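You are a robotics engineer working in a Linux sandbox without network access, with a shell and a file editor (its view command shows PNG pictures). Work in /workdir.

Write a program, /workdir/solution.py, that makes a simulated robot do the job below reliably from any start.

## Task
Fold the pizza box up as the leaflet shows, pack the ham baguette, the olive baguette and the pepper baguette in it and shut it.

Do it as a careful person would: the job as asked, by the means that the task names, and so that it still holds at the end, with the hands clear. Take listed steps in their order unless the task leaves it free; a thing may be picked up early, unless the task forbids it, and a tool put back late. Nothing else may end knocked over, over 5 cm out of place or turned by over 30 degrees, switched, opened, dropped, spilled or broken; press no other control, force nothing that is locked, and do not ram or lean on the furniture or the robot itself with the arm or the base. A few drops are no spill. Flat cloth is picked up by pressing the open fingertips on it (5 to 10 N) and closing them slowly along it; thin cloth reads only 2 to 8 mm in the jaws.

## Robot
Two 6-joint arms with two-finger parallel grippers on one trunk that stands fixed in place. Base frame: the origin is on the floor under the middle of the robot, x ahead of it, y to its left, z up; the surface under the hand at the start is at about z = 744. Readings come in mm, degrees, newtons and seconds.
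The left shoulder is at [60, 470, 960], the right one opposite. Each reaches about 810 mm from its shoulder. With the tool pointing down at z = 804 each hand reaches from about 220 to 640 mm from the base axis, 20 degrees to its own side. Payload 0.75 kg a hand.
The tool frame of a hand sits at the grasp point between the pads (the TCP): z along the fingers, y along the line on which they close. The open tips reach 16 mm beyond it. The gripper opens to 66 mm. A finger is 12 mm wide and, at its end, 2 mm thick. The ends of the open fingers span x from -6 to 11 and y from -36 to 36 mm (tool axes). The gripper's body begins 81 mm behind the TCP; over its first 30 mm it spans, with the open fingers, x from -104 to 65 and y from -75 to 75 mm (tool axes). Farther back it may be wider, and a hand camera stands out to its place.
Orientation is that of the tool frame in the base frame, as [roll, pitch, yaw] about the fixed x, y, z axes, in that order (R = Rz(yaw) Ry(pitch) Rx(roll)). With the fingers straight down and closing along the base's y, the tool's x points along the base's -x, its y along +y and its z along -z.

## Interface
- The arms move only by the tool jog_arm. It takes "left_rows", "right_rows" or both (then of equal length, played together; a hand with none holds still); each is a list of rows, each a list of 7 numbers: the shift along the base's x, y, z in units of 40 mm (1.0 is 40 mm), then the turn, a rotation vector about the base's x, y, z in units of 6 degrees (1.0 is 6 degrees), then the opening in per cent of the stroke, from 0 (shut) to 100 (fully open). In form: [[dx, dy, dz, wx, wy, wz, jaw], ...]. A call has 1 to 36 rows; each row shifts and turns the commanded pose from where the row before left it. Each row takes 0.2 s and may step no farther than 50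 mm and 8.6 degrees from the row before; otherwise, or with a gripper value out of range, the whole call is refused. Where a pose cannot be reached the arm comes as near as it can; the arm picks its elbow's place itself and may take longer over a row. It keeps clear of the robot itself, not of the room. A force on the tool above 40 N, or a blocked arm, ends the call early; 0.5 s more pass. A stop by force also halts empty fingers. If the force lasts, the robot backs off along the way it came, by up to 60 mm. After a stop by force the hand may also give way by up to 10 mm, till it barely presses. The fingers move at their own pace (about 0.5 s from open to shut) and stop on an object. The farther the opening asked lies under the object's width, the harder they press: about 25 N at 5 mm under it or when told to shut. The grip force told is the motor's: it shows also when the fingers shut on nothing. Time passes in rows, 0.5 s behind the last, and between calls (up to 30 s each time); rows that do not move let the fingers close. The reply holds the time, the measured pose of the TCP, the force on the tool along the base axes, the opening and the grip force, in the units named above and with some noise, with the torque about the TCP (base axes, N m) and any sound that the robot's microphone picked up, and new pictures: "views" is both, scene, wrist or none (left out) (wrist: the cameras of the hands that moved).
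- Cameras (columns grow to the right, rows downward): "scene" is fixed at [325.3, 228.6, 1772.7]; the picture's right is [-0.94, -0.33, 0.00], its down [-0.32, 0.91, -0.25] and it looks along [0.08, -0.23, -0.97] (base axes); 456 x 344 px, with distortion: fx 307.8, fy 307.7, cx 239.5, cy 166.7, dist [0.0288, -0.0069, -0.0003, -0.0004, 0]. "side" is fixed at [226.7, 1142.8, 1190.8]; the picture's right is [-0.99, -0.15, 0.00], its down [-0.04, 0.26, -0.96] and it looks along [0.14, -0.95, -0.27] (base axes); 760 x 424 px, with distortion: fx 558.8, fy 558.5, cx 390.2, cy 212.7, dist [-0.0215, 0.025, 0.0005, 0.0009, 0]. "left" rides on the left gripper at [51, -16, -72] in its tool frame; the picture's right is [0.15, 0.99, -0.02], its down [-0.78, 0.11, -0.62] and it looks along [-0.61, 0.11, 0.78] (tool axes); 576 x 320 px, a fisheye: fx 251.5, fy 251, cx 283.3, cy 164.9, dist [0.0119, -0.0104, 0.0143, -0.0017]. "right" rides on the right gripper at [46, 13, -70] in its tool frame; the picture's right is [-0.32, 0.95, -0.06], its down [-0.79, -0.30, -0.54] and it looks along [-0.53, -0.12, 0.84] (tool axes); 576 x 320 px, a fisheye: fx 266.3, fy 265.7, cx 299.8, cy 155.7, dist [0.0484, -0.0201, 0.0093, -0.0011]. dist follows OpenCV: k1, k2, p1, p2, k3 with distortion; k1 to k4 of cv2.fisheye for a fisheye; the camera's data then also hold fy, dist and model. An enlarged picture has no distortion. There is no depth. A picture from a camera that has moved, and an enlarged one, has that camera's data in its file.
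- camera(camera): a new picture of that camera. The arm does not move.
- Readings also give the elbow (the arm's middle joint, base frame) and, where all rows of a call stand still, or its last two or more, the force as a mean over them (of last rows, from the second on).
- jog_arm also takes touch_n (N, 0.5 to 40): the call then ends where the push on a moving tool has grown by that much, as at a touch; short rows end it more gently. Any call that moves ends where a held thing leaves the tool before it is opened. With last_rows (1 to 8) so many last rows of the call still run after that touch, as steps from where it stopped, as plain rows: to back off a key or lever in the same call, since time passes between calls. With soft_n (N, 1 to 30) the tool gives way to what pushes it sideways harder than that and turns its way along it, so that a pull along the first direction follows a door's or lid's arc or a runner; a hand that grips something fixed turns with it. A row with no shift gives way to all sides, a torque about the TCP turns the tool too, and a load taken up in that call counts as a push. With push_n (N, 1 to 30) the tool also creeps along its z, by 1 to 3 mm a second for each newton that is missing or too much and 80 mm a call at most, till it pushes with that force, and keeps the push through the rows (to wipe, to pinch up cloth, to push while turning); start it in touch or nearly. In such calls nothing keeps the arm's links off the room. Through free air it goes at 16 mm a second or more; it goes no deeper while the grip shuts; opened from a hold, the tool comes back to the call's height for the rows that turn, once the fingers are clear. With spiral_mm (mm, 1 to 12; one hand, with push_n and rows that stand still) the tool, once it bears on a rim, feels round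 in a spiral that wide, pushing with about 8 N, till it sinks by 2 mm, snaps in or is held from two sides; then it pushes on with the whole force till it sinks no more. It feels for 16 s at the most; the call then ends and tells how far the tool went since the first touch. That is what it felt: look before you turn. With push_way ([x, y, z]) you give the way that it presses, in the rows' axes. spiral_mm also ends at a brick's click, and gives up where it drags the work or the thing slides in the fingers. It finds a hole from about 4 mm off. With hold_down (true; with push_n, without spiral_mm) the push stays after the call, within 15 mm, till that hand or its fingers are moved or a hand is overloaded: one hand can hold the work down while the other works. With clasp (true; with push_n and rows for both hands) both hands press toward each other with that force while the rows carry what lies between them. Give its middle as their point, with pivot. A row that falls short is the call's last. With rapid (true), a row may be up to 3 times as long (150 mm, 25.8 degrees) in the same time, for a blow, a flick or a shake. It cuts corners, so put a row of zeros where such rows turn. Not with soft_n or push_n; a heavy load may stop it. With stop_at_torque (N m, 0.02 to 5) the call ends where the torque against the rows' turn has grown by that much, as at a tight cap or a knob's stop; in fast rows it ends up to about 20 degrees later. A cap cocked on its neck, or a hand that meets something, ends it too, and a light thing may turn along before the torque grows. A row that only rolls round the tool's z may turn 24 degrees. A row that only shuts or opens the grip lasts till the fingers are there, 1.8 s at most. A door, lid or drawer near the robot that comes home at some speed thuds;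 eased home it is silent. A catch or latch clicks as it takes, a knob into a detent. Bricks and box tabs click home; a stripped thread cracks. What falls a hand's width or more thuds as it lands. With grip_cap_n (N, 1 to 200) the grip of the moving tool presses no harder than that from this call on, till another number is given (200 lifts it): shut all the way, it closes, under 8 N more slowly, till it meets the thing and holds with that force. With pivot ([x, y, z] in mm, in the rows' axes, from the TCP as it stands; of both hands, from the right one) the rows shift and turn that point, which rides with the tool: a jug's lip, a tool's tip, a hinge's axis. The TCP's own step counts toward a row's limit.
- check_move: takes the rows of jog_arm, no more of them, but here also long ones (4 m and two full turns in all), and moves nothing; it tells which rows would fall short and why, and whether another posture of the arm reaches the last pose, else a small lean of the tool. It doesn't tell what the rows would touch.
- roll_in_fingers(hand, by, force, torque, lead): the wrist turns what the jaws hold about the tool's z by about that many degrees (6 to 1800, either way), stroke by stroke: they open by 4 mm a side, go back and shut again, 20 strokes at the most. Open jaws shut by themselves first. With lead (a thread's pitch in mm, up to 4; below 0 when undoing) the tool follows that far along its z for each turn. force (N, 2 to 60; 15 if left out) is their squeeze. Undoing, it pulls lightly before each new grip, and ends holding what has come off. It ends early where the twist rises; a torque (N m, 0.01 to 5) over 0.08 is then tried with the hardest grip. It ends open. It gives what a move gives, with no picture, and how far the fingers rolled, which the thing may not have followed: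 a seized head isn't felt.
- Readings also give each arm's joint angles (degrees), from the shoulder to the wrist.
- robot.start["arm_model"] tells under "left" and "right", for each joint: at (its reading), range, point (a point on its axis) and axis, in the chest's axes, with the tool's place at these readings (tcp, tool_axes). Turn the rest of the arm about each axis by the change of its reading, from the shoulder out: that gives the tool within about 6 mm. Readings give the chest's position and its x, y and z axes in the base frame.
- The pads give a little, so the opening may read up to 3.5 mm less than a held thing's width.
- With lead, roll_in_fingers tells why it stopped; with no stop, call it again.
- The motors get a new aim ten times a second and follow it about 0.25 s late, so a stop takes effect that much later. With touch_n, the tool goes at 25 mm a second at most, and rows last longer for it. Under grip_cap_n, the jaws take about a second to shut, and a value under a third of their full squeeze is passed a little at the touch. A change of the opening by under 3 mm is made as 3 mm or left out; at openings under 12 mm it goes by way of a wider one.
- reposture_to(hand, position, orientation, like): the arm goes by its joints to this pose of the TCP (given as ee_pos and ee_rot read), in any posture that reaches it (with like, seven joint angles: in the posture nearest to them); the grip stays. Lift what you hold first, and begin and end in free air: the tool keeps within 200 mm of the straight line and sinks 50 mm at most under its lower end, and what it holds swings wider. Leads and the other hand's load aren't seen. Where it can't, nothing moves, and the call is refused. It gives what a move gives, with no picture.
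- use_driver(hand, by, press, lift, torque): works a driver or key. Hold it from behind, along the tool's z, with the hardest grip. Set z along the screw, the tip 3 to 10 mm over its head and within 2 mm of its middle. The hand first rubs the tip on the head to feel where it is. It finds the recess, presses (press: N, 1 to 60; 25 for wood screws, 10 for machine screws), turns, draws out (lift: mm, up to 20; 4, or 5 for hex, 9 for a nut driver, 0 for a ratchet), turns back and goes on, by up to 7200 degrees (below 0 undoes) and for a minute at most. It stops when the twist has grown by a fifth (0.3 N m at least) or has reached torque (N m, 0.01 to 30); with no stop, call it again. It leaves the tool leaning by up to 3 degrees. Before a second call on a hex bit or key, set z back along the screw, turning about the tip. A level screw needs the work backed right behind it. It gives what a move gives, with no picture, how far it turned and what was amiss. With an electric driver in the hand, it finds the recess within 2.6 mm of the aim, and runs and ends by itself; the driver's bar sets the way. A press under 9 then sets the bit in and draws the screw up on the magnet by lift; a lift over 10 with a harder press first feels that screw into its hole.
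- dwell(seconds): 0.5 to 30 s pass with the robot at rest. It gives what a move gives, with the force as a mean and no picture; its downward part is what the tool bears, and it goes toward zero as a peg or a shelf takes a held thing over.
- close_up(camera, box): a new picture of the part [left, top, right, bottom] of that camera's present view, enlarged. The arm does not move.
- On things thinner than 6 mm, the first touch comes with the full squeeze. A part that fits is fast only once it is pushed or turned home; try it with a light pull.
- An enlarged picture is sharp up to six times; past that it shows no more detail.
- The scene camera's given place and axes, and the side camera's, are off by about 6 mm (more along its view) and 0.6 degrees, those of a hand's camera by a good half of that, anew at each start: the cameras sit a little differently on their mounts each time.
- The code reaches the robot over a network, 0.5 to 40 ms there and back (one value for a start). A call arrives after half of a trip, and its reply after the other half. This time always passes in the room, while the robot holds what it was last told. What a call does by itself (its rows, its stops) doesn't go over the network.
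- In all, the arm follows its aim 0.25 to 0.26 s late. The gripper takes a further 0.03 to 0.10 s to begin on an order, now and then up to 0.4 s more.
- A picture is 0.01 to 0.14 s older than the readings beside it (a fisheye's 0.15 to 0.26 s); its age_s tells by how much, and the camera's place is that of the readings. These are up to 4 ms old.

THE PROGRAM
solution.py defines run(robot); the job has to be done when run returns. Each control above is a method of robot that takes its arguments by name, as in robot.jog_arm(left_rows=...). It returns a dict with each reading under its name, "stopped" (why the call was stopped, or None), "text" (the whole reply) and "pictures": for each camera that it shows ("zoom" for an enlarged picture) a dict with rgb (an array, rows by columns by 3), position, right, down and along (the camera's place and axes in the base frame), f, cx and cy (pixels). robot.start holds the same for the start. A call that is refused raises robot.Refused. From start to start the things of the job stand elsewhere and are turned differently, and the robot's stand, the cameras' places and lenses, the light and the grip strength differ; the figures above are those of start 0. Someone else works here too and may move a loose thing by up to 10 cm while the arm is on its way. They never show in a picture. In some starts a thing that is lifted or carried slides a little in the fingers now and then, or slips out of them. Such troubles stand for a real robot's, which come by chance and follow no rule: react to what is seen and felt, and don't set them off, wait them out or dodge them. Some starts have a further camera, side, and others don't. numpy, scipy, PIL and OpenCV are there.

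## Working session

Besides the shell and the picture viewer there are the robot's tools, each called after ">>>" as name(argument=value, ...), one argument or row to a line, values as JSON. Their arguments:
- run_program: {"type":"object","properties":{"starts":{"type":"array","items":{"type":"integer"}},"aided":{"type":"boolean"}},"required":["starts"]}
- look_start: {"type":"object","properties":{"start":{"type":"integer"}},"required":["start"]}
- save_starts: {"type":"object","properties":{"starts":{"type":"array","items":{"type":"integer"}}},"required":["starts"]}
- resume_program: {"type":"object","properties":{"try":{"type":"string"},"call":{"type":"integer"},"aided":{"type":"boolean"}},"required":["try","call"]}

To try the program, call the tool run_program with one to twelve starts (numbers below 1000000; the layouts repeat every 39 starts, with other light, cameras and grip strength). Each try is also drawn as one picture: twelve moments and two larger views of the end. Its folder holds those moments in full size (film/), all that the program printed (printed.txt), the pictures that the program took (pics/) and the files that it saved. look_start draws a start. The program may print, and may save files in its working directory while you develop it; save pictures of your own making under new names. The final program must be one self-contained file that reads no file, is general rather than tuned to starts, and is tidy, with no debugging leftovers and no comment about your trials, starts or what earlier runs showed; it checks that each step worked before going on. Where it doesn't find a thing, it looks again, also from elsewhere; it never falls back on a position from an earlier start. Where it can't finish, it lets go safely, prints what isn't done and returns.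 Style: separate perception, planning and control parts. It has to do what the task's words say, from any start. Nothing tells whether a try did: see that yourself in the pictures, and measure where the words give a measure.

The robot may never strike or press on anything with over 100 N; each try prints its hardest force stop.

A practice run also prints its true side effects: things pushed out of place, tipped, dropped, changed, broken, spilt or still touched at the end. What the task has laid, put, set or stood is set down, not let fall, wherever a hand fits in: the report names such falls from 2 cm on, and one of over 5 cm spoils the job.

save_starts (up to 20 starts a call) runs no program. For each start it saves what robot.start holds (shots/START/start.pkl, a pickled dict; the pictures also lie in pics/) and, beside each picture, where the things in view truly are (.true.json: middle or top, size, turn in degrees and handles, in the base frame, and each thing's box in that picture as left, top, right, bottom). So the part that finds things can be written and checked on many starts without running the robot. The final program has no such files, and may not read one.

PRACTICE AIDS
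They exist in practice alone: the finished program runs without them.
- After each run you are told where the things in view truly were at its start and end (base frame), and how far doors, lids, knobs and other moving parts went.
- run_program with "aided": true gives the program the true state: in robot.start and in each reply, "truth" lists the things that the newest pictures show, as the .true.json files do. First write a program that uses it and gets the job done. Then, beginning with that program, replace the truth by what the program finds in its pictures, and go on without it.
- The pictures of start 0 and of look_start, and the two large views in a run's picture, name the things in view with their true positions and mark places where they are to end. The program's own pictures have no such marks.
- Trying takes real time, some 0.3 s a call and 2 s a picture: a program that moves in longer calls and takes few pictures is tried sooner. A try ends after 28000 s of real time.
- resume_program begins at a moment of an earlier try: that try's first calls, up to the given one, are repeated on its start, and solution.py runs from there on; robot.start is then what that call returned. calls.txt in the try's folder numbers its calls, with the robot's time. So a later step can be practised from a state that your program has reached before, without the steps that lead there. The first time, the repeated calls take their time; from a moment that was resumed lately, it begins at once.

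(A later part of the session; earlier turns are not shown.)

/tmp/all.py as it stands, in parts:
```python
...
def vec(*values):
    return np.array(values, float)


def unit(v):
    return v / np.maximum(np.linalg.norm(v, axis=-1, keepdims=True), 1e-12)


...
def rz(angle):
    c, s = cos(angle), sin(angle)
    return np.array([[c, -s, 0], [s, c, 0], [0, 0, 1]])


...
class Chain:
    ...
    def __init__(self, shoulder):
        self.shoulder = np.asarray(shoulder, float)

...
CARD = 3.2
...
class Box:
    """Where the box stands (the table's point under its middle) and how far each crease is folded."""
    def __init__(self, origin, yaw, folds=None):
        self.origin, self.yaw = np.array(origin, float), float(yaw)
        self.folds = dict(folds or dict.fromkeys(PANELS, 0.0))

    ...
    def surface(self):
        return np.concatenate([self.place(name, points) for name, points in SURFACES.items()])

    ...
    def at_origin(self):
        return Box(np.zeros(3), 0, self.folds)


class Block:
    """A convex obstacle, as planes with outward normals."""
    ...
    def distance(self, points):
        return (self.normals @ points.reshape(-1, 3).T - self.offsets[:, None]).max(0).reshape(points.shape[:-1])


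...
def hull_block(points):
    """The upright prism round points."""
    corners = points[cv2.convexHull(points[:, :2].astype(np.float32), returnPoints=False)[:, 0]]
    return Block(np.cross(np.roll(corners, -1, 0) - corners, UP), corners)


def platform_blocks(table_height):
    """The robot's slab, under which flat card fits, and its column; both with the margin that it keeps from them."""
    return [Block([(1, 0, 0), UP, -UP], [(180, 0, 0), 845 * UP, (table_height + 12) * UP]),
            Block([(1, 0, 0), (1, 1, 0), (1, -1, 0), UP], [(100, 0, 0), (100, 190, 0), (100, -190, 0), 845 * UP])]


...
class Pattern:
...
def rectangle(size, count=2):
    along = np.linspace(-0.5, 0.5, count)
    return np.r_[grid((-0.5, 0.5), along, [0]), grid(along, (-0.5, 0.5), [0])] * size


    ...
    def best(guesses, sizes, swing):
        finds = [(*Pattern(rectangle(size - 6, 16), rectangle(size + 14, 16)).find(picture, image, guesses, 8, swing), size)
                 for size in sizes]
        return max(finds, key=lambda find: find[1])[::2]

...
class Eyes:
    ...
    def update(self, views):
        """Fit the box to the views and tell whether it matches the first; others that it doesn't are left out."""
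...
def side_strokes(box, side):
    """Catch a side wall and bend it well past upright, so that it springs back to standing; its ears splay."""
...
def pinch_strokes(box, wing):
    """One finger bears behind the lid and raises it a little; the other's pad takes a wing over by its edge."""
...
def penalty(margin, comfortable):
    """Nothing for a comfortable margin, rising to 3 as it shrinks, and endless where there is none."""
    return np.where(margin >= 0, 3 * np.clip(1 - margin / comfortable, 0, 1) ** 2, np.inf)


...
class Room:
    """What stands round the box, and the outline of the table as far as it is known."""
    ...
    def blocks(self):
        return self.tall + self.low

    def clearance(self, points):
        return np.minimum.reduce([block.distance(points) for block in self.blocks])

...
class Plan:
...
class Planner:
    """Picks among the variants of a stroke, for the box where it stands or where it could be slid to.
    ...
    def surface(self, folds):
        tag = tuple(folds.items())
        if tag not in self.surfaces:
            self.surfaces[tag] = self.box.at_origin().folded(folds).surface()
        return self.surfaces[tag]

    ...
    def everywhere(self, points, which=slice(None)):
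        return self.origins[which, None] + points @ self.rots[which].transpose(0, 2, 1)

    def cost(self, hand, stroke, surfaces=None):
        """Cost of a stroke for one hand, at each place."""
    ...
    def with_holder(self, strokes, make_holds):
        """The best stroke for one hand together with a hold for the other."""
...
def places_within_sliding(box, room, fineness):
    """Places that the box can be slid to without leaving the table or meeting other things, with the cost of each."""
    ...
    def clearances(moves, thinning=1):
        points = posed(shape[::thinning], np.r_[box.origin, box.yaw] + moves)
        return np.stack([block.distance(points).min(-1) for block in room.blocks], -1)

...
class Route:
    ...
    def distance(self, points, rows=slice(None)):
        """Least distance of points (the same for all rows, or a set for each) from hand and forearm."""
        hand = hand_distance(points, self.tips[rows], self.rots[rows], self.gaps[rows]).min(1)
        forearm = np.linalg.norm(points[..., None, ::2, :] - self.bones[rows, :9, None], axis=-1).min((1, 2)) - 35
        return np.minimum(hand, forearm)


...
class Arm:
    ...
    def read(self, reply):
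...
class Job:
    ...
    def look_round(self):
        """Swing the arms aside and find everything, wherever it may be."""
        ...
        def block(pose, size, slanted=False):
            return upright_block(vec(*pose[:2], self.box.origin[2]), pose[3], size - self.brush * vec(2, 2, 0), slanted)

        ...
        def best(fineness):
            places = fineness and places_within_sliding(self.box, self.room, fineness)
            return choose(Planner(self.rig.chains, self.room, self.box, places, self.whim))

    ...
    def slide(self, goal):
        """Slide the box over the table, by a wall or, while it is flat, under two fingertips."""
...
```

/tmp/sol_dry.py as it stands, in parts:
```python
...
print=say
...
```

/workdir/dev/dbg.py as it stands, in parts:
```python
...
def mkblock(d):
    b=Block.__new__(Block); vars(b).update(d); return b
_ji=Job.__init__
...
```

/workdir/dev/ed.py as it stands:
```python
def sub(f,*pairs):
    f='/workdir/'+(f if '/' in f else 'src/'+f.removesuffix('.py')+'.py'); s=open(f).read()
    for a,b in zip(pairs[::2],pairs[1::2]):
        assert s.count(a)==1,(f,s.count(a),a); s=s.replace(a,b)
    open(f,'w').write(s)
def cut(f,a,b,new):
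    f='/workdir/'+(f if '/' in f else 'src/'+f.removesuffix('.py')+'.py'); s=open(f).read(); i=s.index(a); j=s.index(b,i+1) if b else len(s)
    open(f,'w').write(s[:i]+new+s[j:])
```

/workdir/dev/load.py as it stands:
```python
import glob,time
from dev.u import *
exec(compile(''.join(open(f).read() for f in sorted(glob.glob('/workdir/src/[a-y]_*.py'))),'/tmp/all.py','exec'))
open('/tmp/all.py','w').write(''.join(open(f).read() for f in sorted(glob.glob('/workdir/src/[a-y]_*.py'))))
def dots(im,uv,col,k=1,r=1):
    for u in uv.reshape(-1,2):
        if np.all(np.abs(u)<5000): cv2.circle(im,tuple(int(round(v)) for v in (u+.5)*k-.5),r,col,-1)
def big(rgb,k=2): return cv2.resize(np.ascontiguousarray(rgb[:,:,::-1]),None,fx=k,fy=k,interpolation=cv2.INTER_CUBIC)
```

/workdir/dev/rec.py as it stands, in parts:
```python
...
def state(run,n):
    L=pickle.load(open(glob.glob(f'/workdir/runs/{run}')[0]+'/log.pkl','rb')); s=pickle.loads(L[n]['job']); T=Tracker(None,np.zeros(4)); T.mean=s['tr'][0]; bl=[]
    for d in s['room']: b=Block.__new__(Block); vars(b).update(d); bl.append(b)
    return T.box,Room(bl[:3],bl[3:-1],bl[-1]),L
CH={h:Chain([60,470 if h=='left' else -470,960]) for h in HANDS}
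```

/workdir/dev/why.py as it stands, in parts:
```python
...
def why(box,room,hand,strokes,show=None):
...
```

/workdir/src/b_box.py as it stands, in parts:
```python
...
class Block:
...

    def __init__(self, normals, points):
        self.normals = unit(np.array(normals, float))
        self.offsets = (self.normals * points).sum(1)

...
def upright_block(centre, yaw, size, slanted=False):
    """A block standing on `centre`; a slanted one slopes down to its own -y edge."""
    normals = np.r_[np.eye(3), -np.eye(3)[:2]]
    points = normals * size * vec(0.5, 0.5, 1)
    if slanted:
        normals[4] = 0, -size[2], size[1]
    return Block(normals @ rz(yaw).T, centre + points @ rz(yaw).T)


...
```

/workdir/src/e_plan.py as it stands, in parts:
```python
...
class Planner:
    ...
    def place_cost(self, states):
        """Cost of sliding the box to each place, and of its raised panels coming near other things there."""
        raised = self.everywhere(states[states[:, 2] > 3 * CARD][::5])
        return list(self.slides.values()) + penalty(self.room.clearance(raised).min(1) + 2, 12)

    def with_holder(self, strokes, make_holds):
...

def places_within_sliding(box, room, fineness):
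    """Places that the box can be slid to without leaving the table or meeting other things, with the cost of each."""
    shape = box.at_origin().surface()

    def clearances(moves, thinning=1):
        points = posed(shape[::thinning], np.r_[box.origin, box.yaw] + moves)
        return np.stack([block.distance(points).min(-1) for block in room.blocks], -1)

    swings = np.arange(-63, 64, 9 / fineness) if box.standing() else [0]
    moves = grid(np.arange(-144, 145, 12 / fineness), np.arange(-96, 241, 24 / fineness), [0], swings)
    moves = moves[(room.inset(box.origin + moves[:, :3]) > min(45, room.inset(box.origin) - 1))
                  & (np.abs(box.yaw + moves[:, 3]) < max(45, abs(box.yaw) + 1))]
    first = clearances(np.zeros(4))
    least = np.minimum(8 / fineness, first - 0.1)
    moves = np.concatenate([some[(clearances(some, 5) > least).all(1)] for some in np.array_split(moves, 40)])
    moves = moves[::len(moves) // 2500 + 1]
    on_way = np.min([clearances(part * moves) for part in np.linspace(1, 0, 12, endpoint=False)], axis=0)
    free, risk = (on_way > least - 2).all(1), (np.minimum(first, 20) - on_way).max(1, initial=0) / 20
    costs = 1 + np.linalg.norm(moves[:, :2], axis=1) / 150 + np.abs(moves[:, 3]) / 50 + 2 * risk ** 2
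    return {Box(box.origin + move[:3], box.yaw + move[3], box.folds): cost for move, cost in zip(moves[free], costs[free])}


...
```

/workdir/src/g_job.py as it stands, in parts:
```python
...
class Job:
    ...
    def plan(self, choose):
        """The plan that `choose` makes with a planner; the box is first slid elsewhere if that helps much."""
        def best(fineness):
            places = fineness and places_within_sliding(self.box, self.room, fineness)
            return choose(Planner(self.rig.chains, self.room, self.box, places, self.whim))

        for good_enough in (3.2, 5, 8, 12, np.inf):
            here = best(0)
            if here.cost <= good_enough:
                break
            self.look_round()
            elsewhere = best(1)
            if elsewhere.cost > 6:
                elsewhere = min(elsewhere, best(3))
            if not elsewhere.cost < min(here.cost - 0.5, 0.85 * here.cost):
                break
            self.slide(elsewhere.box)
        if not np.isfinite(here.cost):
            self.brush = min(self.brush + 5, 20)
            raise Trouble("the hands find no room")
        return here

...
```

```bash
cd /workdir && awk '/raising the sides$/,/turning the front ears/' runs/055_start34/out.txt | grep -v "^  #\| see \|  fold" | cut -c1-150; grep "plan\|==" /tmp/dry/4.txt | cut -c1-130; grep "plan near\|crease t" runs/053_start{4,43}/out.txt runs/054_start43/out.txt 2>/dev/null| head -24 | cut -c1-150
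```

```text
== 52 raising the sides
 plan near P=1 0.1s None
 plan far P=1 0.8s 1.5 [ 296. -110.] -5 right sc0.5 [113.  -1.] hold [-50.  33.] [-0.2 -0.6]
64 crease t103 box=298,-115,-6 Ls=139 Lfe=-8 Lbe=-8 | 5 2 4 w26 g1 p14
 plan near P=1 0.1s None
80 room 3s -5,-3,-2 -2,0,0 164 h-1,-0,-0 o-1,-1,-1 p-1,-0,-0
 plan near P=182 0.7s None
 plan near P=1999 10.9s None
Trouble in raising the sides: the hands find no room
84 room 4s -5,-4,-1 -2,0,0 164 h-1,-0,-0 o-1,-1,-1 p-1,0,-0
 plan near P=1 0.1s None
88 room 4s -5,-3,-2 -19,0,-1 164 h-1,-0,-0 o-1,-0,-1 p-1,0,0
 plan near P=209 0.9s None
 plan near P=2253 15.6s 15.5 [364. -50.] -12 left sc0.5 [-113.   76.] hold [ 0. 33.] [-0.1  0.4]
 plan near P=1 0.6s 14.1 [362. -53.] -12 left sc0.5 [-113.   76.] hold [ 0. 33.] [-0.2  0.6]
101 room 4s -5,-4,-1 -2,0,-0 164 h-2,-0,-0 o-2,-1,-1 p-2,-0,-0
 plan near P=142 1.7s 15.0 [362. -53.] -12 left sc0.5 [-113.   76.] hold [ 0. 33.] [-0.2  0.6]
 plan near P=2065 16.5s 14.1 [362. -69.] -12 left sc0.5 [-113.   76.] hold [ 0. 33.] [-0.2  0.6]
113 crease t238 box=364,-51,-11 Rs=143 Ls=87 Rfe=-14 Lfe=-6 Rbe=-14 Lbe=-14 | -3 -3 4 w27 g2 p14
== 126 turning the front ears in
== 0 finding the things
== 46 raising the sides
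 plan near P=1 0.1s None
 plan far P=1 0.5s 0.6 [ 298. -197.] -12 right sc0.0 [114.  37.] hold [-50.  66.] [-0.2 -0.7]
 plan near P=1 0.0s None
 plan near P=402 3.6s None
 plan near P=1880 14.0s None
 plan near P=1 0.1s None
 plan near P=449 4.2s None
 plan near P=2061 15.6s 28.3 [ 386. -269.] -12 right sc0.5 [-113.    1.] hold [  0. 135.] [ 0.2 -0.6]
 plan near P=1 0.2s None
 plan near P=453 2.7s None
 plan near P=1731 10.3s None
 plan near P=1 0.2s None
 plan near P=550 3.6s None
 plan near P=1874 13.7s 10.8 [ 370. -221.] -33 left sc0.0 [-114.   76.] hold [50. 66.] [0. 0.]
 plan near P=1 0.8s 7.6 [ 370. -221.] -33 left sc0.0 [-114.   76.] hold [50. 66.] [0. 0.]
 plan near P=408 3.9s 7.8 [ 370. -221.] -33 left sc0.0 [-114.   76.] hold [50. 66.] [0. 0.]
 plan near P=1201 6.7s 24.3 [ 386. -253.] -12 right sc0.5 [-113.    1.] hold [  0. 135.] [ 0.1 -0.7]
== 116 turning the front ears in
 plan near front ear P=1 0.2s None
 plan far front ear P=1 0.2s 6.4 [ 370. -221.] -33 right sc0.1 [ 94. 125.] hold [ 0. 96.] [ 0.6 -0.2]
 plan near front ear P=137 0.5s 8.0 [ 358. -245.] -6 right sc0.1 [-94. 125.] hold [ 25. 135.] [ 0.1 -0.7]
 plan far front ear P=137 0.7s 4.4 [ 346. -221.] -24 right sc0.1 [ 94. 125.] hold [  0. 135.] [ 0.4 -0.1]
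 plan near front ear P=1 0.2s None
 plan far front ear P=1 0.3s 2.8 [ 346. -221.] -24 right sc0.1 [ 94. 125.] hold [-25. 135.] [0.5 0. ]
 plan near front ear P=1 0.2s None
 plan near front ear P=143 0.6s 5.4 [ 334. -221.] -6 right sc0.0 [-94. 125.] hold [ 25. 135.] [ 0.  -0.7]
 plan near front ear P=1 0.3s 3.9 [ 334. -221.] -6 right sc0.0 [-94. 125.] hold [ 50. 135.] [ 0.1 -0.7]
== 168 raising the front wall
 plan front P=1 0.8s 0.8 [ 334. -221.] -6 left sc0.0 [-16. 172.] hold [-25. -66.] [-0.   0.7]
== 186 locking the front wall
 plan front P=1 0.1s None
 plan front P=417 2.2s 2.8 [ 298. -125.] -6 left sc0.0 [ 15. 112.] hold [ 91.5 -60. ] [0.  0.3]
 plan front P=1 0.2s 1.1 [ 298. -125.] -6 left sc0.0 [ 15. 112.] hold [ 91.5 -60. ] [0.  0.3]
== 221 turning the back ears in
 plan near back ear P=1 0.0s None
 plan far back ear P=1 0.3s 4.0 [ 298. -125.] -6 right sc0.1 [  94. -125.] hold [0. 0.] [ 0.1 -0.5]
 plan near back ear P=247 1.9s 5.0 [322. -29.] 12 right sc0.0 [ -94. -125.] hold [50.  0.] [0. 0.]
 plan far back ear P=247 1.1s 5.0 [ 298. -125.] -6 right sc0.1 [  94. -125.] hold [0. 0.] [ 0.1 -0.5]
 plan near back ear P=1 0.0s None
 plan near back ear P=247 1.9s 5.0 [322. -29.] 12 right sc0.0 [ -94. -125.] hold [50.  0.] [0. 0.]
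 plan near back ear P=1 0.5s 2.9 [322. -29.] 12 right sc0.0 [ -94. -125.] hold [50.  0.] [0. 0.]
== 266 raising the back wall
 plan back P=1 0.5s 0.5 [322. -29.] 12 right sc0.0 [   1. -341.] hold [ 0. 33.] [ 0.  -0.3]
== 292 turning the wings in
 plan near wing P=1 0.4s 1.8 [322. -29.] 12 right sc1.0 [-114. -251.] hold [-50.   0.] [0. 0.]
 plan far wing P=1 0.4s 1.2 [322. -29.] 12 right sc1.0 [ 114. -251.] hold [-50.   0.] [0. 0.]
 plan near wing P=1 0.4s 1.8 [322. -29.] 12 right sc1.0 [-114. -251.] hold [-50.   0.] [0. 0.]
== 322 creasing the wings
 plan near wing P=1 0.4s 1.5 [322. -29.] 12 right sc0.0 [ -97. -257.] hold [-25. -66.] [-0.2 -0.4]
 plan far wing P=1 0.4s 3.8 [322. -29.] 12 right sc1.6 [ 119. -256.] hold [-25. -66.] [-0.2 -0.4]
 plan far wing P=1 0.3s 3.8 [322. -29.] 12 right sc1.6 [ 119. -256.] hold [-25. -66.] [-0.2 -0.4]
 plan far wing P=151 0.7s 3.5 [298. -53.] 3 right sc0.6 [ 114. -255.] hold [  0. -66.] [ 0.  -0.5]
== 358 turning the flap in
 plan flap P=1 0.4s 0.0 [322. -29.] 12 right sc0.0 [ -30. -296.] hold [-50.   0.] [0. 0.]
== 373 packing the ham baguette
 plan for_packing P=1 0.3s 3.2 [322. -29.] 12 right sc1.8
== 385 packing the olive baguette
 plan for_packing P=1 0.1s 0.1 [322. -29.] 12 left sc0.1
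== 397 packing the pepper baguette
 plan for_packing P=1 0.4s 1.1 [322. -29.] 12 left sc1.1
== 409 shutting the box
 plan in_turn P=1 0.1s 3.4 [322. -29.] 12 left sc0.0 sc0.5 sc0.0
 plan in_turn P=153 0.4s 3.8 [322. -29.] 3 left sc0.0 sc0.5 sc0.0
runs/053_start4/out.txt: plan near P=1 0.0s None
runs/053_start4/out.txt:63 crease t94 box=298,-200,-12 Ls=140 Lfe=-8 Lbe=-8 | 5 2 4 w26 g0 p14
runs/053_start4/out.txt: plan near P=1 0.0s None
runs/053_start4/out.txt: plan near P=173 1.1s None
runs/053_start4/out.txt: plan near P=1797 6.3s 31.7 [ 374. -287.] -9 right sc0.5 [-113.    1.] hold [  0. 135.] [ 0.2 -0.6]
runs/053_start4/out.txt: plan near P=1 0.2s None
runs/053_start4/out.txt: plan near P=14 0.3s None
runs/053_start4/out.txt: plan near P=709 2.1s 25.5 [ 380. -272.] -10 right sc0.5 [-113.    1.] hold [  0. 135.] [ 0.2 -0.6]
runs/053_start4/out.txt: plan near P=1 0.2s 24.2 [ 379. -274.] -9 right sc0.5 [-113.    1.] hold [  0. 135.] [ 0.2 -0.6]
runs/053_start4/out.txt: plan near P=13 0.2s 25.2 [ 379. -274.] -9 right sc0.5 [-113.    1.] hold [  0. 135.] [ 0.2 -0.6]
runs/053_start4/out.txt: plan near P=606 1.6s 25.2 [ 379. -274.] -9 right sc0.5 [-113.    1.] hold [  0. 135.] [ 0.2 -0.6]
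runs/053_start4/out.txt:117 crease t200 box=379,-277,-8 Ls=86 Lfe=-13 Lbe=-13 | -1 -2 -6 w26 g0 p14
runs/053_start4/out.txt: plan near P=1 0.2s 22.8 [ 381. -278.] -8 right sc0.5 [-113.    1.] hold [  0. 135.] [ 0.2 -0.6]
runs/053_start4/out.txt: plan near P=27 0.2s 24.1 [ 382. -277.] -8 right sc0.5 [-113.    1.] hold [  0. 135.] [ 0.2 -0.6]
runs/053_start4/out.txt: plan near P=881 1.9s 23.8 [ 382. -277.] -8 right sc0.5 [-113.    1.] hold [  0. 135.] [ 0.2 -0.6]
runs/053_start4/out.txt:140 crease t248 box=380,-280,-8 | -1 -4 -5 w26 g0 p14
runs/053_start4/out.txt: plan near P=1 0.1s 23.2 [ 383. -282.] -8 right sc0.5 [-113.    1.] hold [  0. 135.] [ 0.2 -0.6]
runs/053_start4/out.txt: plan near P=32 0.2s 24.5 [ 383. -281.] -8 right sc0.5 [-113.    1.] hold [  0. 135.] [ 0.2 -0.6]
runs/053_start4/out.txt: plan near P=1061 2.2s 23.1 [ 383. -273.] -8 right sc0.5 [-113.    1.] hold [  0. 135.] [ 0.2 -0.6]
runs/053_start4/out.txt:163 crease t297 box=384,-286,-6 | -0 -3 -6 w26 g0 p14
runs/053_start4/out.txt: plan near P=1 0.1s None
runs/053_start4/out.txt: plan near P=41 0.3s 27.3 [ 375. -286.] -7 right sc0.5 [-113.    1.] hold [  0. 135.] [ 0.2 -0.6]
runs/053_start4/out.txt: plan near P=743 1.5s 23.9 [ 391. -278.] -7 right sc0.5 [-113.    1.] hold [  0. 135.] [ 0.2 -0.6]
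runs/053_start4/out.txt: plan near P=1 0.1s 22.7 [ 391. -280.] -7 right sc0.5 [-113.    1.] hold [  0. 135.] [ 0.2 -0.6]
```

```bash
cd /workdir && python3 - <<'E'
import sys; sys.path.insert(0,'dev')
from ed import *
sub('b_box','''    def __init__(self, normals, points):
        self.normals = unit(np.array(normals, float))
''','''    def __init__(self, normals, points, loose=False):
        self.normals, self.loose = unit(np.array(normals, float)), loose
''','centre + points @ rz(yaw).T)','centre + points @ rz(yaw).T, loose=True)')
sub('e_plan','''        raised = self.everywhere(states[states[:, 2] > 3 * CARD][::5])
        return list(self.slides.values()) + penalty(self.room.clearance(raised).min(1) + 2, 12)
''','''        before, raised = (self.everywhere(points[::5]) for points in (self.surface({}), states[states[:, 2] > 3 * CARD]))
        margins = [block.distance(raised).min(1) - block.distance(before).min(1, initial=0) for block in self.room.blocks]
        return list(self.slides.values()) + penalty(np.min(margins, axis=0) + 2, 12)
''','''def places_within_sliding(box, room, fineness):
    """Places that the box can be slid to without leaving the table or meeting other things, with the cost of each."""
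''','''def places_within_sliding(box, room, fineness, nudge):
    """Places on the table that the box can be slid to, with the cost of each.

    They are free ones or, given a `nudge`, those where it has to shift a loose thing by at most so much.
    """
''','''    least = np.minimum(8 / fineness, first - 0.1)
    moves = np.concatenate([some[(clearances(some, 5) > least).all(1)] for some in np.array_split(moves, 40)])
''','''    least = np.minimum([8 / fineness - nudge * block.loose for block in room.blocks], first - 0.1)
    last = np.concatenate([clearances(some, 5) for some in np.array_split(moves, 40)])
    moves = moves[(last > least).all(1) & (last.min(1) < (4 if nudge else np.inf))]
''')
cut('g_job','        def best(fineness):','            if not elsewhere.cost <','''        def best(places):
            return choose(Planner(self.rig.chains, self.room, self.box, places, self.whim))

        for good_enough in (3.2, 5, 8, 12, np.inf):
            here, elsewhere = best(None), Plan()
            if here.cost <= good_enough:
                break
            self.look_round()
            for too_dear, fineness, nudge in ((0, 1, 0), (6, 3, 0), (18, 3, 38 - self.brush)):
                if min(here, elsewhere).cost > too_dear:
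                    elsewhere = min(elsewhere, best(places_within_sliding(self.box, self.room, fineness, nudge)))
''')
sub('g_job','''            self.slide(elsewhere.box)
''','''            self.slide(elsewhere.box)
            if self.room.clearance(self.box.surface()).min() < 0:
                self.look_round()
''')
E
cat > /tmp/a.py <<'E'
exec(open('/workdir/dev/rec.py').read())
np.set_printoptions(precision=1)
for run,n in(('055_start43',82),('054_start43',82),('055_start34',81)):
    box,room,L=state(run,n)
    for b in room.blocks[2:]: b.loose=True
    for b in room.blocks[:2]: b.loose=False
    st=side_strokes(box.at_origin(),'near'); t=time.time()
    places=places_within_sliding(box,room,3,38); P=Planner(CH,room,box,places); p=P.with_holder(st,hold_strokes)
    print(len(places),time.time()-t,p.cost,p.box and (p.box.origin,p.box.yaw,places[p.box],p.hands,p.strokes[0].keys[1].tip,p.strokes[1].keys[0].tip,[round(b.distance(p.box.surface()).min()) for b in room.blocks]))
E
./py /tmp/a.py
```

```text
2251 31.942312717437744 12.704088460491636 (array([418.2, -47. , 741.5]), -12.369734237345028, np.float64(11.66988481103074), ('left', 'right'), array([-113.7,  -37.2,   15.5]), array([  0. , -66. ,   3.2]), [49, 144, 46, -26, -19, -22, -22])
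2252 20.889824867248535 12.786977846222861 (array([426.4, -56. , 741.8]), -12.333585311643654, np.float64(11.922432246901298), ('left', 'right'), array([-114.2,  -37.3,   17.7]), array([  0. , -66. ,   3.2]), [57, 154, 38, -26, -21, -22, -22])
2156 20.45965552330017 12.105799421035233 (array([383.8,  -9.9, 748.5]), -14.912856935741479, np.float64(6.607347348089499), ('left', 'right'), array([-113.3,   38.9,   13.2]), array([0. , 0. , 3.2]), [10, 95, -10, -10, 24, 17, 41])
```

```bash
cd /workdir && python3 - <<'E'
import sys; sys.path.insert(0,'dev')
from ed import *
sub('g_job','38 - self.brush','22')
E
cat > /tmp/a.py <<'E'
exec(open('/workdir/dev/rec.py').read())
np.set_printoptions(precision=1)
for run,n in(('055_start43',81),('055_start43',89),('055_start43',97),('055_start43',105),('055_start43',113),('054_start43',81),('055_start34',80)):
    box,room,L=state(run,n)
    for b in room.blocks[2:]: b.loose=True
    for b in room.blocks[:2]: b.loose=False
    st=side_strokes(box.at_origin(),'near'); t=time.time()
    places=places_within_sliding(box,room,3,22); P=Planner(CH,room,box,places); p=P.with_holder(st,hold_strokes)
    print(run,round(room.low[0].offsets[[0,3]].sum()),len(places),f'{time.time()-t:.0f}s {p.cost:.1f}',*(p.box and (p.box.origin,round(p.box.yaw),round(places[p.box]),p.hands[0],p.strokes[0].keys[1].tip,p.strokes[1].keys[0].tip,[round(b.distance(p.box.surface()).min()) for b in room.blocks]) or ()))
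E
./py /tmp/a.py
```

```text
055_start43 171 1724 21s 14.7 [ 366.2 -223.   741.5] -30 9 left [-114.2   75.7   17.7] [50.  66.   3.2] [10, 100, 49, -17, 10, 69, 46]
055_start43 161 1842 25s 14.1 [ 370.3 -215.   741.5] -27 10 left [-114.2   75.7   17.7] [50.  66.   3.2] [10, 104, 65, -20, 6, 73, 49]
055_start43 151 1443 20s 11.8 [ 370.3 -215.   741.5] -30 8 left [-114.2   75.7   17.7] [50.  66.   3.2] [10, 102, 65, -13, 13, 74, 52]
055_start43 141 1448 16s 11.1 [ 366.3 -215.   741.5] -27 6 left [-114.2   75.7   17.7] [50.  66.   3.2] [10, 101, 77, -8, 17, 83, 58]
055_start43 131 1480 15s 9.2 [ 366.3 -207.   741.5] -30 5 left [-114.2   75.7   17.7] [50.  66.   3.2] [10, 94, 81, -5, 19, 79, 57]
054_start43 171 1733 19s 15.2 [ 370.4 -224.   741.8] -30 9 left [-114.2   75.7   17.7] [50.  66.   3.2] [10, 104, 50, -17, 7, 72, 46]
055_start34 164 2130 27s 11.8 [383.8 -17.9 748.5] -12 6 left [-113.3   38.9   13.2] [25.   0.   3.2] [16, 109, -8, 0, 35, 27, 53]
```

```bash
cd /workdir && python3 - <<'E'
import sys; sys.path.insert(0,'dev')
from ed import *
sub('dev/dbg.py',"b=Block.__new__(Block); vars(b).update(d); return b","b=Block.__new__(Block); b.loose=len(d['offsets'])==5; vars(b).update(d); return b")
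E
./mk dev/e20.py && timeout 570 ./dryall 4 34 5 6 7 9 10 11 2>&1 | cut -c1-250
```

```text
4: near:None near:None near:11.9 ear:6.4 ear:4.1 ear:5.7 front:1.8 front:2.7 ear:4.6 ear:3.9 ear:4.6 wing:4.9 for_packing:4.3 |  733 s; cpu 65
34: near:15.9 near:12.4 near:9.9 near:9.4 ear:1.5 ear:6.1 ear:4.3 ear:6.1 ear:6.1 back:3.6 wing:2.8 wing:4.7 |  715 s; cpu 82
5: near:5.0 far:2.3 near:4.8 ear:3.2 front:1.7 front:2.9 ear:5.4 ear:4.2 ear:5.4 wing:4.6 for_packing:4.0 |  716 s; cpu 38
6: near:3.3 front:2.0 ear:5.0 ear:4.4 ear:5.0 back:2.5 wing:4.9 in_turn:3.8 |  707 s; cpu 43
7: near:1.9 far:3.3 far:3.4 ear:1.7 ear:4.2 ear:4.3 ear:4.3 back:1.3 wing:4.8 for_packing:2.6 |  717 s; cpu 46
9: near:3.1 far:3.7 far:4.8 ear:1.5 ear:3.8 ear:6.2 ear:6.2 ear:6.1 back:1.5 wing:4.7 for_packing:3.1 |  729 s; cpu 45
10: near:5.3 ear:1.7 front:1.7 front:2.5 ear:4.5 ear:5.8 wing:4.6 for_packing:3.2 in_turn:4.1 |  726 s; cpu 27
11: near:4.2 ear:1.5 ear:4.1 ear:4.5 ear:4.1 back:2.2 wing:4.7 |  705 s; cpu 32
```

```bash
cd /workdir && awk '/creasing the wings/,/turning the flap/' /tmp/dry/9.txt | grep plan | cut -c1-150; cat > /tmp/a.py <<'E'
exec(open('/workdir/dev/why.py').read())
F=dict(EARS,back=35,lid=2,**{'far wing':71,'near wing':92}); room=Room(platform_blocks(742),[],hull_block(rectangle(vec(4000,4000,0))))
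st=pinch_strokes(Box(np.zeros(3),0,F),'far wing')
for yaw in(-10,0,12):
    box=Box(vec(340,-40,742),yaw,F); P=Planner(CH,room,box); print(yaw,*[f"{P.cost('right',s)[0]:.1f}" for s in st])
why(Box(vec(340,-40,742),0,F),room,'right',st,4+8*int(np.isinf(P.cost('right',st[0])[0])))
E
./py /tmp/a.py
```

```text
 plan near wing P=1 0.3s 1.4 [383. -54.] 12 right sc0.0 [ -99. -250.] hold [  0. -33.] [ 0.  -0.5]
 plan far wing P=1 0.2s 4.1 [383. -54.] 12 right sc0.0 [ 103. -251.] hold [  0. -33.] [ 0.  -0.5]
 plan far wing P=1 0.2s 4.1 [383. -54.] 12 right sc0.0 [ 103. -251.] hold [  0. -33.] [ 0.  -0.5]
 plan far wing P=1127 1.1s 4.7 [371. -30.] 3 right sc0.0 [ 100. -250.] hold [ 25. -66.] [ 0.3 -0.4]
-10 inf inf 2.9 3.1 2.4 2.4 inf inf inf inf inf inf inf inf inf inf
0 inf inf 2.9 3.0 2.4 2.4 inf inf inf inf inf inf inf inf inf inf
12 inf inf 2.9 3.0 4.5 5.0 inf inf inf inf inf inf inf inf inf inf
variant 12 margin -11 inf [inf] | q, tip, gap, card, floor, room, inset
[[ -10   42   84   56  101 -177  130 -325  151   66  105  113  238 1504]
 [  -1   41   95   61   90  179  100 -245  121   66   34   83  208 1534]
 [   8   31   92   54   83 -161  100 -201  161   66   30  144  208 1534]
 [   8   28   97   54   82 -163   81 -201  161   66   24  144  190 1553]
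 [   8   28   99   54   81 -164   78 -204  159   55   24  144  186 1560]
 [   8   28   99   54   81 -164   78 -204  159   55   24  144  186 1560]
 [   8   28   99   54   81 -164   78 -204  159   55   24  144  186 1560]
 [   9   26  101   52   81 -169   61 -204  159   52   19  145  172 1579]
 [  11   25  100   47   82 -177   53 -206  157   38   17  148  163 1595]
 [  12   24   99   43   82  175   48 -210  154   25   16  152  157 1605]
 [  12   24  100   42   82  172   45 -213  152   16   15  153  155 1609]
 [  14   24   97   44   83  178   49 -194  167   66   15  152  167 1600]
 [   8   31   92   54   83 -161  100 -201  161   66   30  144  208 1534]
 [  -1   41   95   61   90  179  100 -245  121   66   34   83  208 1534]
 [ -10   42   84   56  101 -177  130 -325  151   66  105  113  238 1504]]
```

>>> run_program(
  starts=[82,73,44,45,3,7,9,10,11,14,15,16],
  aided=true,
)

```text
start 82: the program ran to its end; ended at 1320 s after 660 calls; force stops 0; side effects: none; picture: runs/058_start82/film.png
truly, at the start (base frame, mm): pizza box middle [298.0, -197.0, 744.0], turned 168.0 degrees; ham baguette middle [547.0, -14.0, 756.0], turned 32.0 degrees; pizza box inside top [298.0, -199.0, 745.0], turned 168.0 degrees; olive baguette middle [473.0, 127.0, 756.0], turned -156.0 degrees; pepper baguette middle [509.0, 58.0, 756.0], turned -173.0 degrees; pizza box left side middle [411.0, -221.0, 744.0], turned to 0.0 degrees (shut 90.0, open 0.0); pizza box inner wall middle [334.0, -26.0, 744.0], turned to 0.0 degrees (shut 90.0, open 0.0); pizza box wall top middle [328.0, -52.0, 744.0], turned to -0.0 degrees (shut 90.0, open 0.0); pizza box right front ear middle [210.0, -54.0, 744.0], turned to -0.0 degrees (shut 90.0, open 0.0); pizza box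 left back ear middle [386.0, -339.0, 744.0], turned to 0.0 degrees (shut 90.0, open 0.0); pizza box back wall middle [273.0, -315.0, 744.0], turned to -0.0 degrees (shut 90.0, open 0.0); pizza box left front ear middle [436.0, -101.0, 744.0], turned to -0.0 degrees (shut 90.0, open 0.0); pizza box front wall middle [323.0, -79.0, 744.0], turned to -0.0 degrees (shut 90.0, open 0.0); pizza box right side middle [185.0, -173.0, 744.0], turned to 0.0 degrees (shut 90.0, open 0.0); pizza box right back ear middle [160.0, -291.0, 744.0], turned to 0.0 degrees (shut 90.0, open 0.0); baking tray middle [509.0, 58.0, 747.0], turned -159.0 degrees
truly, at the end (base frame, mm): pizza box middle [326.0, -32.0, 744.0], turned 172.0 degrees; ham baguette middle [326.0, 25.0, 755.0], turned -8.0 degrees; pizza box inside top [326.0, -33.0, 745.0], turned 172.0 degrees; olive baguette middle [333.0, -33.0, 755.0], turned 169.0 degrees; pepper baguette middle [324.0, -95.0, 755.0], turned 174.0 degrees; leaflet middle [603.0, -463.0, 875.0], turned -108.0 degrees; pizza box left back ear middle [378.0, -133.0, 768.0], turned to 89.5 degrees (shut 90.0, open 0.0); pizza box back wall middle [314.0, -128.0, 768.0], turned to 89.1 degrees (shut 90.0, open 0.0); pizza box wall top middle [339.0, 61.0, 792.0], turned to 79.4 degrees (shut 90.0, open 0.0); pizza box right back ear middle [250.0, -116.0, 768.0], turned to 89.5 degrees (shut 90.0, open 0.0); pizza box front wall middle [339.0, 64.0, 768.0], turned to 89.5 degrees (shut 90.0, open 0.0); pizza box left front ear middle [401.0, 53.0, 768.0], turned to 89.6 degrees (shut 90.0, open 0.0); pizza box inner wall middle [338.0, 57.0, 769.0], turned to 99.6 degrees (shut 90.0, open 0.0); pizza box lid flap middle [338.0, 54.0, 773.0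], turned to 89.3 degrees (shut 90.0, open 0.0); pizza box left lid wing middle [412.0, -45.0, 773.0], turned to 92.1 degrees (shut 90.0, open 0.0); pizza box right front ear middle [277.0, 69.0, 768.0], turned to 89.6 degrees (shut 90.0, open 0.0)
truly, parts that move: pizza box left side turns from 90 (shut) to 0 (open) degrees: 0 at the start, 0 to 158 on the way, 89.4 at the end; pizza box inner wall turns from 90 (shut) to 0 (open) degrees: 0 at the start, 0 to 109.1 on the way, 99.6 at the end; pizza box wall top turns from 90 (shut) to 0 (open) degrees: -0 at the start, -0 to 97.4 on the way, 79.4 at the end; pizza box right front ear turns from 90 (shut) to 0 (open) degrees: -0 at the start, -27.8 to 134.9 on the way, 89.6 at the end; pizza box left back ear turns from 90 (shut) to 0 (open) degrees: 0 at the start, -68.9 to 152.5 on the way, 89.5 at the end; pizza box back wall turns from 90 (shut) to 0 (open) degrees: -0 at the start, -1 to 90.5 on the way, 89.1 at the end; pizza box left front ear turns from 90 (shut) to 0 (open) degrees: -0 at the start, -69 to 137.2 on the way, 89.6 at the end; pizza box front wall turns from 90 (shut) to 0 (open) degrees: -0 at the start, -0 to 90.6 on the way, 89.5 at the end

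start 73: the program ran to its end; ended at 1129 s after 585 calls; force stops 0; side effects: none; picture: runs/058_start73/film.png
truly, at the start (base frame, mm): pizza box middle [299.0, -111.0, 751.0], turned 175.0 degrees; ham baguette middle [402.0, 290.0, 763.0], turned 97.0 degrees; pizza box inside top [299.0, -113.0, 752.0], turned 175.0 degrees; olive baguette middle [325.0, 283.0, 763.0], turned -91.0 degrees; pepper baguette middle [256.0, 281.0, 763.0], turned -100.0 degrees; baking tray middle [321.0, 273.0, 754.0], turned -88.0 degrees; pizza box front wall middle [310.0, 9.0, 751.0], turned to -0.0 degrees (shut 90.0, open 0.0); pizza box wall top middle [312.0, 37.0, 751.0], turned to -0.0 degrees (shut 90.0, open 0.0); pizza box inner wall middle [315.0, 63.0, 751.0], turned to 0.0 degrees (shut 90.0, open 0.0); pizza box right front ear middle [195.0, 21.0, 751.0], turned to -0.0 degrees (shut 90.0, open 0.0); pizza box right side middle [184.0, -101.0, 751.0], turned to 0.0 degrees (shut 90.0, open 0.0); pizza box left front ear middle [425.0, 1.0, 751.0], turned to -0.0 degrees (shut 90.0, open 0.0); pizza box left side middle [414.0, -121.0, 751.0], turned to 0.0 degrees (shut 90.0, open 0.0); pizza box back wall middle [288.0, -231.0, 751.0], turned to -0.0 degrees (shut 90.0, open 0.0); leaflet middle [571.0, -124.0, 882.0], turned -95.0 degrees; pizza box right back ear middle [173.0, -220.0, 751.0], turned to 0.0 degrees (shut 90.0, open 0.0)
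truly, at the end (base frame, mm): pizza box middle [377.0, 4.0, 751.0], turned 173.0 degrees; ham baguette middle [382.0, 58.0, 763.0], turned 173.0 degrees; pizza box inside top [377.0, 3.0, 752.0], turned 173.0 degrees; olive baguette middle [377.0, 3.0, 763.0], turned -9.0 degrees; pepper baguette middle [372.0, -58.0, 763.0], turned -7.0 degrees; baking tray middle [316.0, 280.0, 754.0], turned -86.0 degrees; leaflet middle [598.0, -127.0, 882.0], turned -93.0 degrees; pizza box wall top middle [388.0, 97.0, 799.0], turned to 79.7 degrees (shut 90.0, open 0.0); pizza box front wall middle [388.0, 101.0, 775.0], turned to 89.5 degrees (shut 90.0, open 0.0); pizza box left back ear middle [430.0, -96.0, 775.0], turned to 89.6 degrees (shut 90.0, open 0.0); pizza box inner wall middle [387.0, 93.0, 776.0], turned to 99.3 degrees (shut 90.0, open 0.0); pizza box right front ear middle [325.0, 104.0, 775.0], turned to 89.6 degrees (shut 90.0, open 0.0); pizza box lid flap middle [387.0, 90.0, 776.0], turned to 89.1 degrees (shut 90.0, open 0.0); pizza box back wall middle [365.0, -92.0, 775.0], turned to 90.0 degrees (shut 90.0, open 0.0); pizza box left front ear middle [450.0, 90.0, 775.0], turned to 89.6 degrees (shut 90.0, open 0.0); pizza box right back ear middle [301.0, -81.0, 775.0], turned to 89.6 degrees (shut 90.0, open 0.0)
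truly, parts that move: pizza box front wall turns from 90 (shut) to 0 (open) degrees: -0 at the start, -0 to 91.3 on the way, 89.5 at the end; pizza box wall top turns from 90 (shut) to 0 (open) degrees: -0 at the start, -0 to 97.8 on the way, 79.7 at the end; pizza box inner wall turns from 90 (shut) to 0 (open) degrees: 0 at the start, 0 to 109.4 on the way, 99.3 at the end; pizza box right front ear turns from 90 (shut) to 0 (open) degrees: -0 at the start, -28 to 135 on the way, 89.6 at the end; pizza box right side turns from 90 (shut) to 0 (open) degrees: 0 at the start, 0 to 146.8 on the way, 89.3 at the end; pizza box left front ear turns from 90 (shut) to 0 (open) degrees: -0 at the start, -71.2 to 145.5 on the way, 89.6 at the end; pizza box left side turns from 90 (shut) to 0 (open) degrees: 0 at the start, 0 to 158.6 on the way, 89.3 at the end; pizza box back wall turns from 90 (shut) to 0 (open) degrees: -0 at the start, -0.6 to 90.5 on the way, 90 at the end

start 44: the program ran to its end; ended at 1073 s after 568 calls; force stops 0; side effects: none; picture: runs/058_start44/film.png
truly, at the start (base frame, mm): pizza box middle [447.0, -172.0, 747.0], turned -170.0 degrees; ham baguette middle [390.0, 225.0, 760.0], turned -121.0 degrees; pizza box inside top [447.0, -174.0, 748.0], turned -170.0 degrees; olive baguette middle [353.0, 300.0, 760.0], turned -146.0 degrees; pepper baguette middle [445.0, 162.0, 760.0], turned 53.0 degrees; pizza box right front ear middle [312.0, -71.0, 747.0], turned to -0.0 degrees (shut 90.0, open 0.0); pizza box right side middle [333.0, -192.0, 747.0], turned to 0.0 degrees (shut 90.0, open 0.0); baking tray middle [399.0, 220.0, 751.0], turned -148.0 degrees; pizza box front wall middle [426.0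, -53.0, 747.0], turned to -0.0 degrees (shut 90.0, open 0.0); pizza box wall top middle [421.0, -26.0, 747.0], turned to -0.0 degrees (shut 90.0, open 0.0); pizza box inner wall middle [417.0, 0.0, 747.0], turned to 0.0 degrees (shut 90.0, open 0.0); pizza box right back ear middle [354.0, -310.0, 747.0], turned to 0.0 degrees (shut 90.0, open 0.0); pizza box back wall middle [468.0, -291.0, 747.0], turned to -0.0 degrees (shut 90.0, open 0.0); pizza box left front ear middle [540.0, -31.0, 747.0], turned to -0.0 degrees (shut 90.0, open 0.0); pizza box left side middle [561.0, -152.0, 747.0], turned to 0.0 degrees (shut 90.0, open 0.0); pizza box left back ear middle [581.0, -270.0, 747.0], turned to 0.0 degrees (shut 90.0, open 0.0)
truly, at the end (base frame, mm): pizza box middle [344.0, -42.0, 747.0], turned 171.0 degrees; ham baguette middle [353.0, 14.0, 759.0], turned 170.0 degrees; pizza box inside top [343.0, -43.0, 748.0], turned 171.0 degrees; olive baguette middle [344.0, -39.0, 759.0], turned 168.0 degrees; pepper baguette middle [334.0, -106.0, 759.0], turned -8.0 degrees; baking tray middle [404.0, 217.0, 751.0], turned -148.0 degrees; pizza box left back ear middle [393.0, -144.0, 771.0], turned to 89.4 degrees (shut 90.0, open 0.0); pizza box back wall middle [328.0, -138.0, 771.0], turned to 87.7 degrees (shut 90.0, open 0.0); pizza box right back ear middle [265.0, -124.0, 771.0], turned to 89.4 degrees (shut 90.0, open 0.0); pizza box wall top middle [359.0, 51.0, 795.0], turned to 79.8 degrees (shut 90.0, open 0.0); pizza box left lid wing middle [428.0, -59.0, 774.0], turned to 93.1 degrees (shut 90.0, open 0.0); pizza box lid middle [343.0, -49.0, 793.0], turned to 93.7 degrees (shut 90.0, open 0.0); pizza box left side middle [434.0, -56.0, 771.0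], turned to 89.4 degrees (shut 90.0, open 0.0); pizza box front wall middle [359.0, 54.0, 771.0], turned to 89.5 degrees (shut 90.0, open 0.0); pizza box inner wall middle [358.0, 47.0, 772.0], turned to 99.3 degrees (shut 90.0, open 0.0); pizza box left front ear middle [420.0, 41.0, 771.0], turned to 89.6 degrees (shut 90.0, open 0.0)
truly, parts that move: pizza box right front ear turns from 90 (shut) to 0 (open) degrees: -0 at the start, -42.3 to 147.8 on the way, 89.6 at the end; pizza box right side turns from 90 (shut) to 0 (open) degrees: 0 at the start, 0 to 150.1 on the way, 89.4 at the end; pizza box front wall turns from 90 (shut) to 0 (open) degrees: -0 at the start, -0 to 90.6 on the way, 89.5 at the end; pizza box wall top turns from 90 (shut) to 0 (open) degrees: -0 at the start, -0 to 97.9 on the way, 79.8 at the end; pizza box inner wall turns from 90 (shut) to 0 (open) degrees: 0 at the start, 0 to 109.3 on the way, 99.3 at the end; pizza box right back ear turns from 90 (shut) to 0 (open) degrees: 0 at the start, -42.2 to 140 on the way, 89.4 at the end; pizza box back wall turns from 90 (shut) to 0 (open) degrees: -0 at the start, -0.6 to 90.5 on the way, 87.7 at the end; pizza box left front ear turns from 90 (shut) to 0 (open) degrees: -0 at the start, -74.2 to 129.2 on the way, 89.6 at the end

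start 45: the program ran to its end; ended at 590 s after 315 calls; force stops 0; side effects: none; picture: runs/058_start45/film.png
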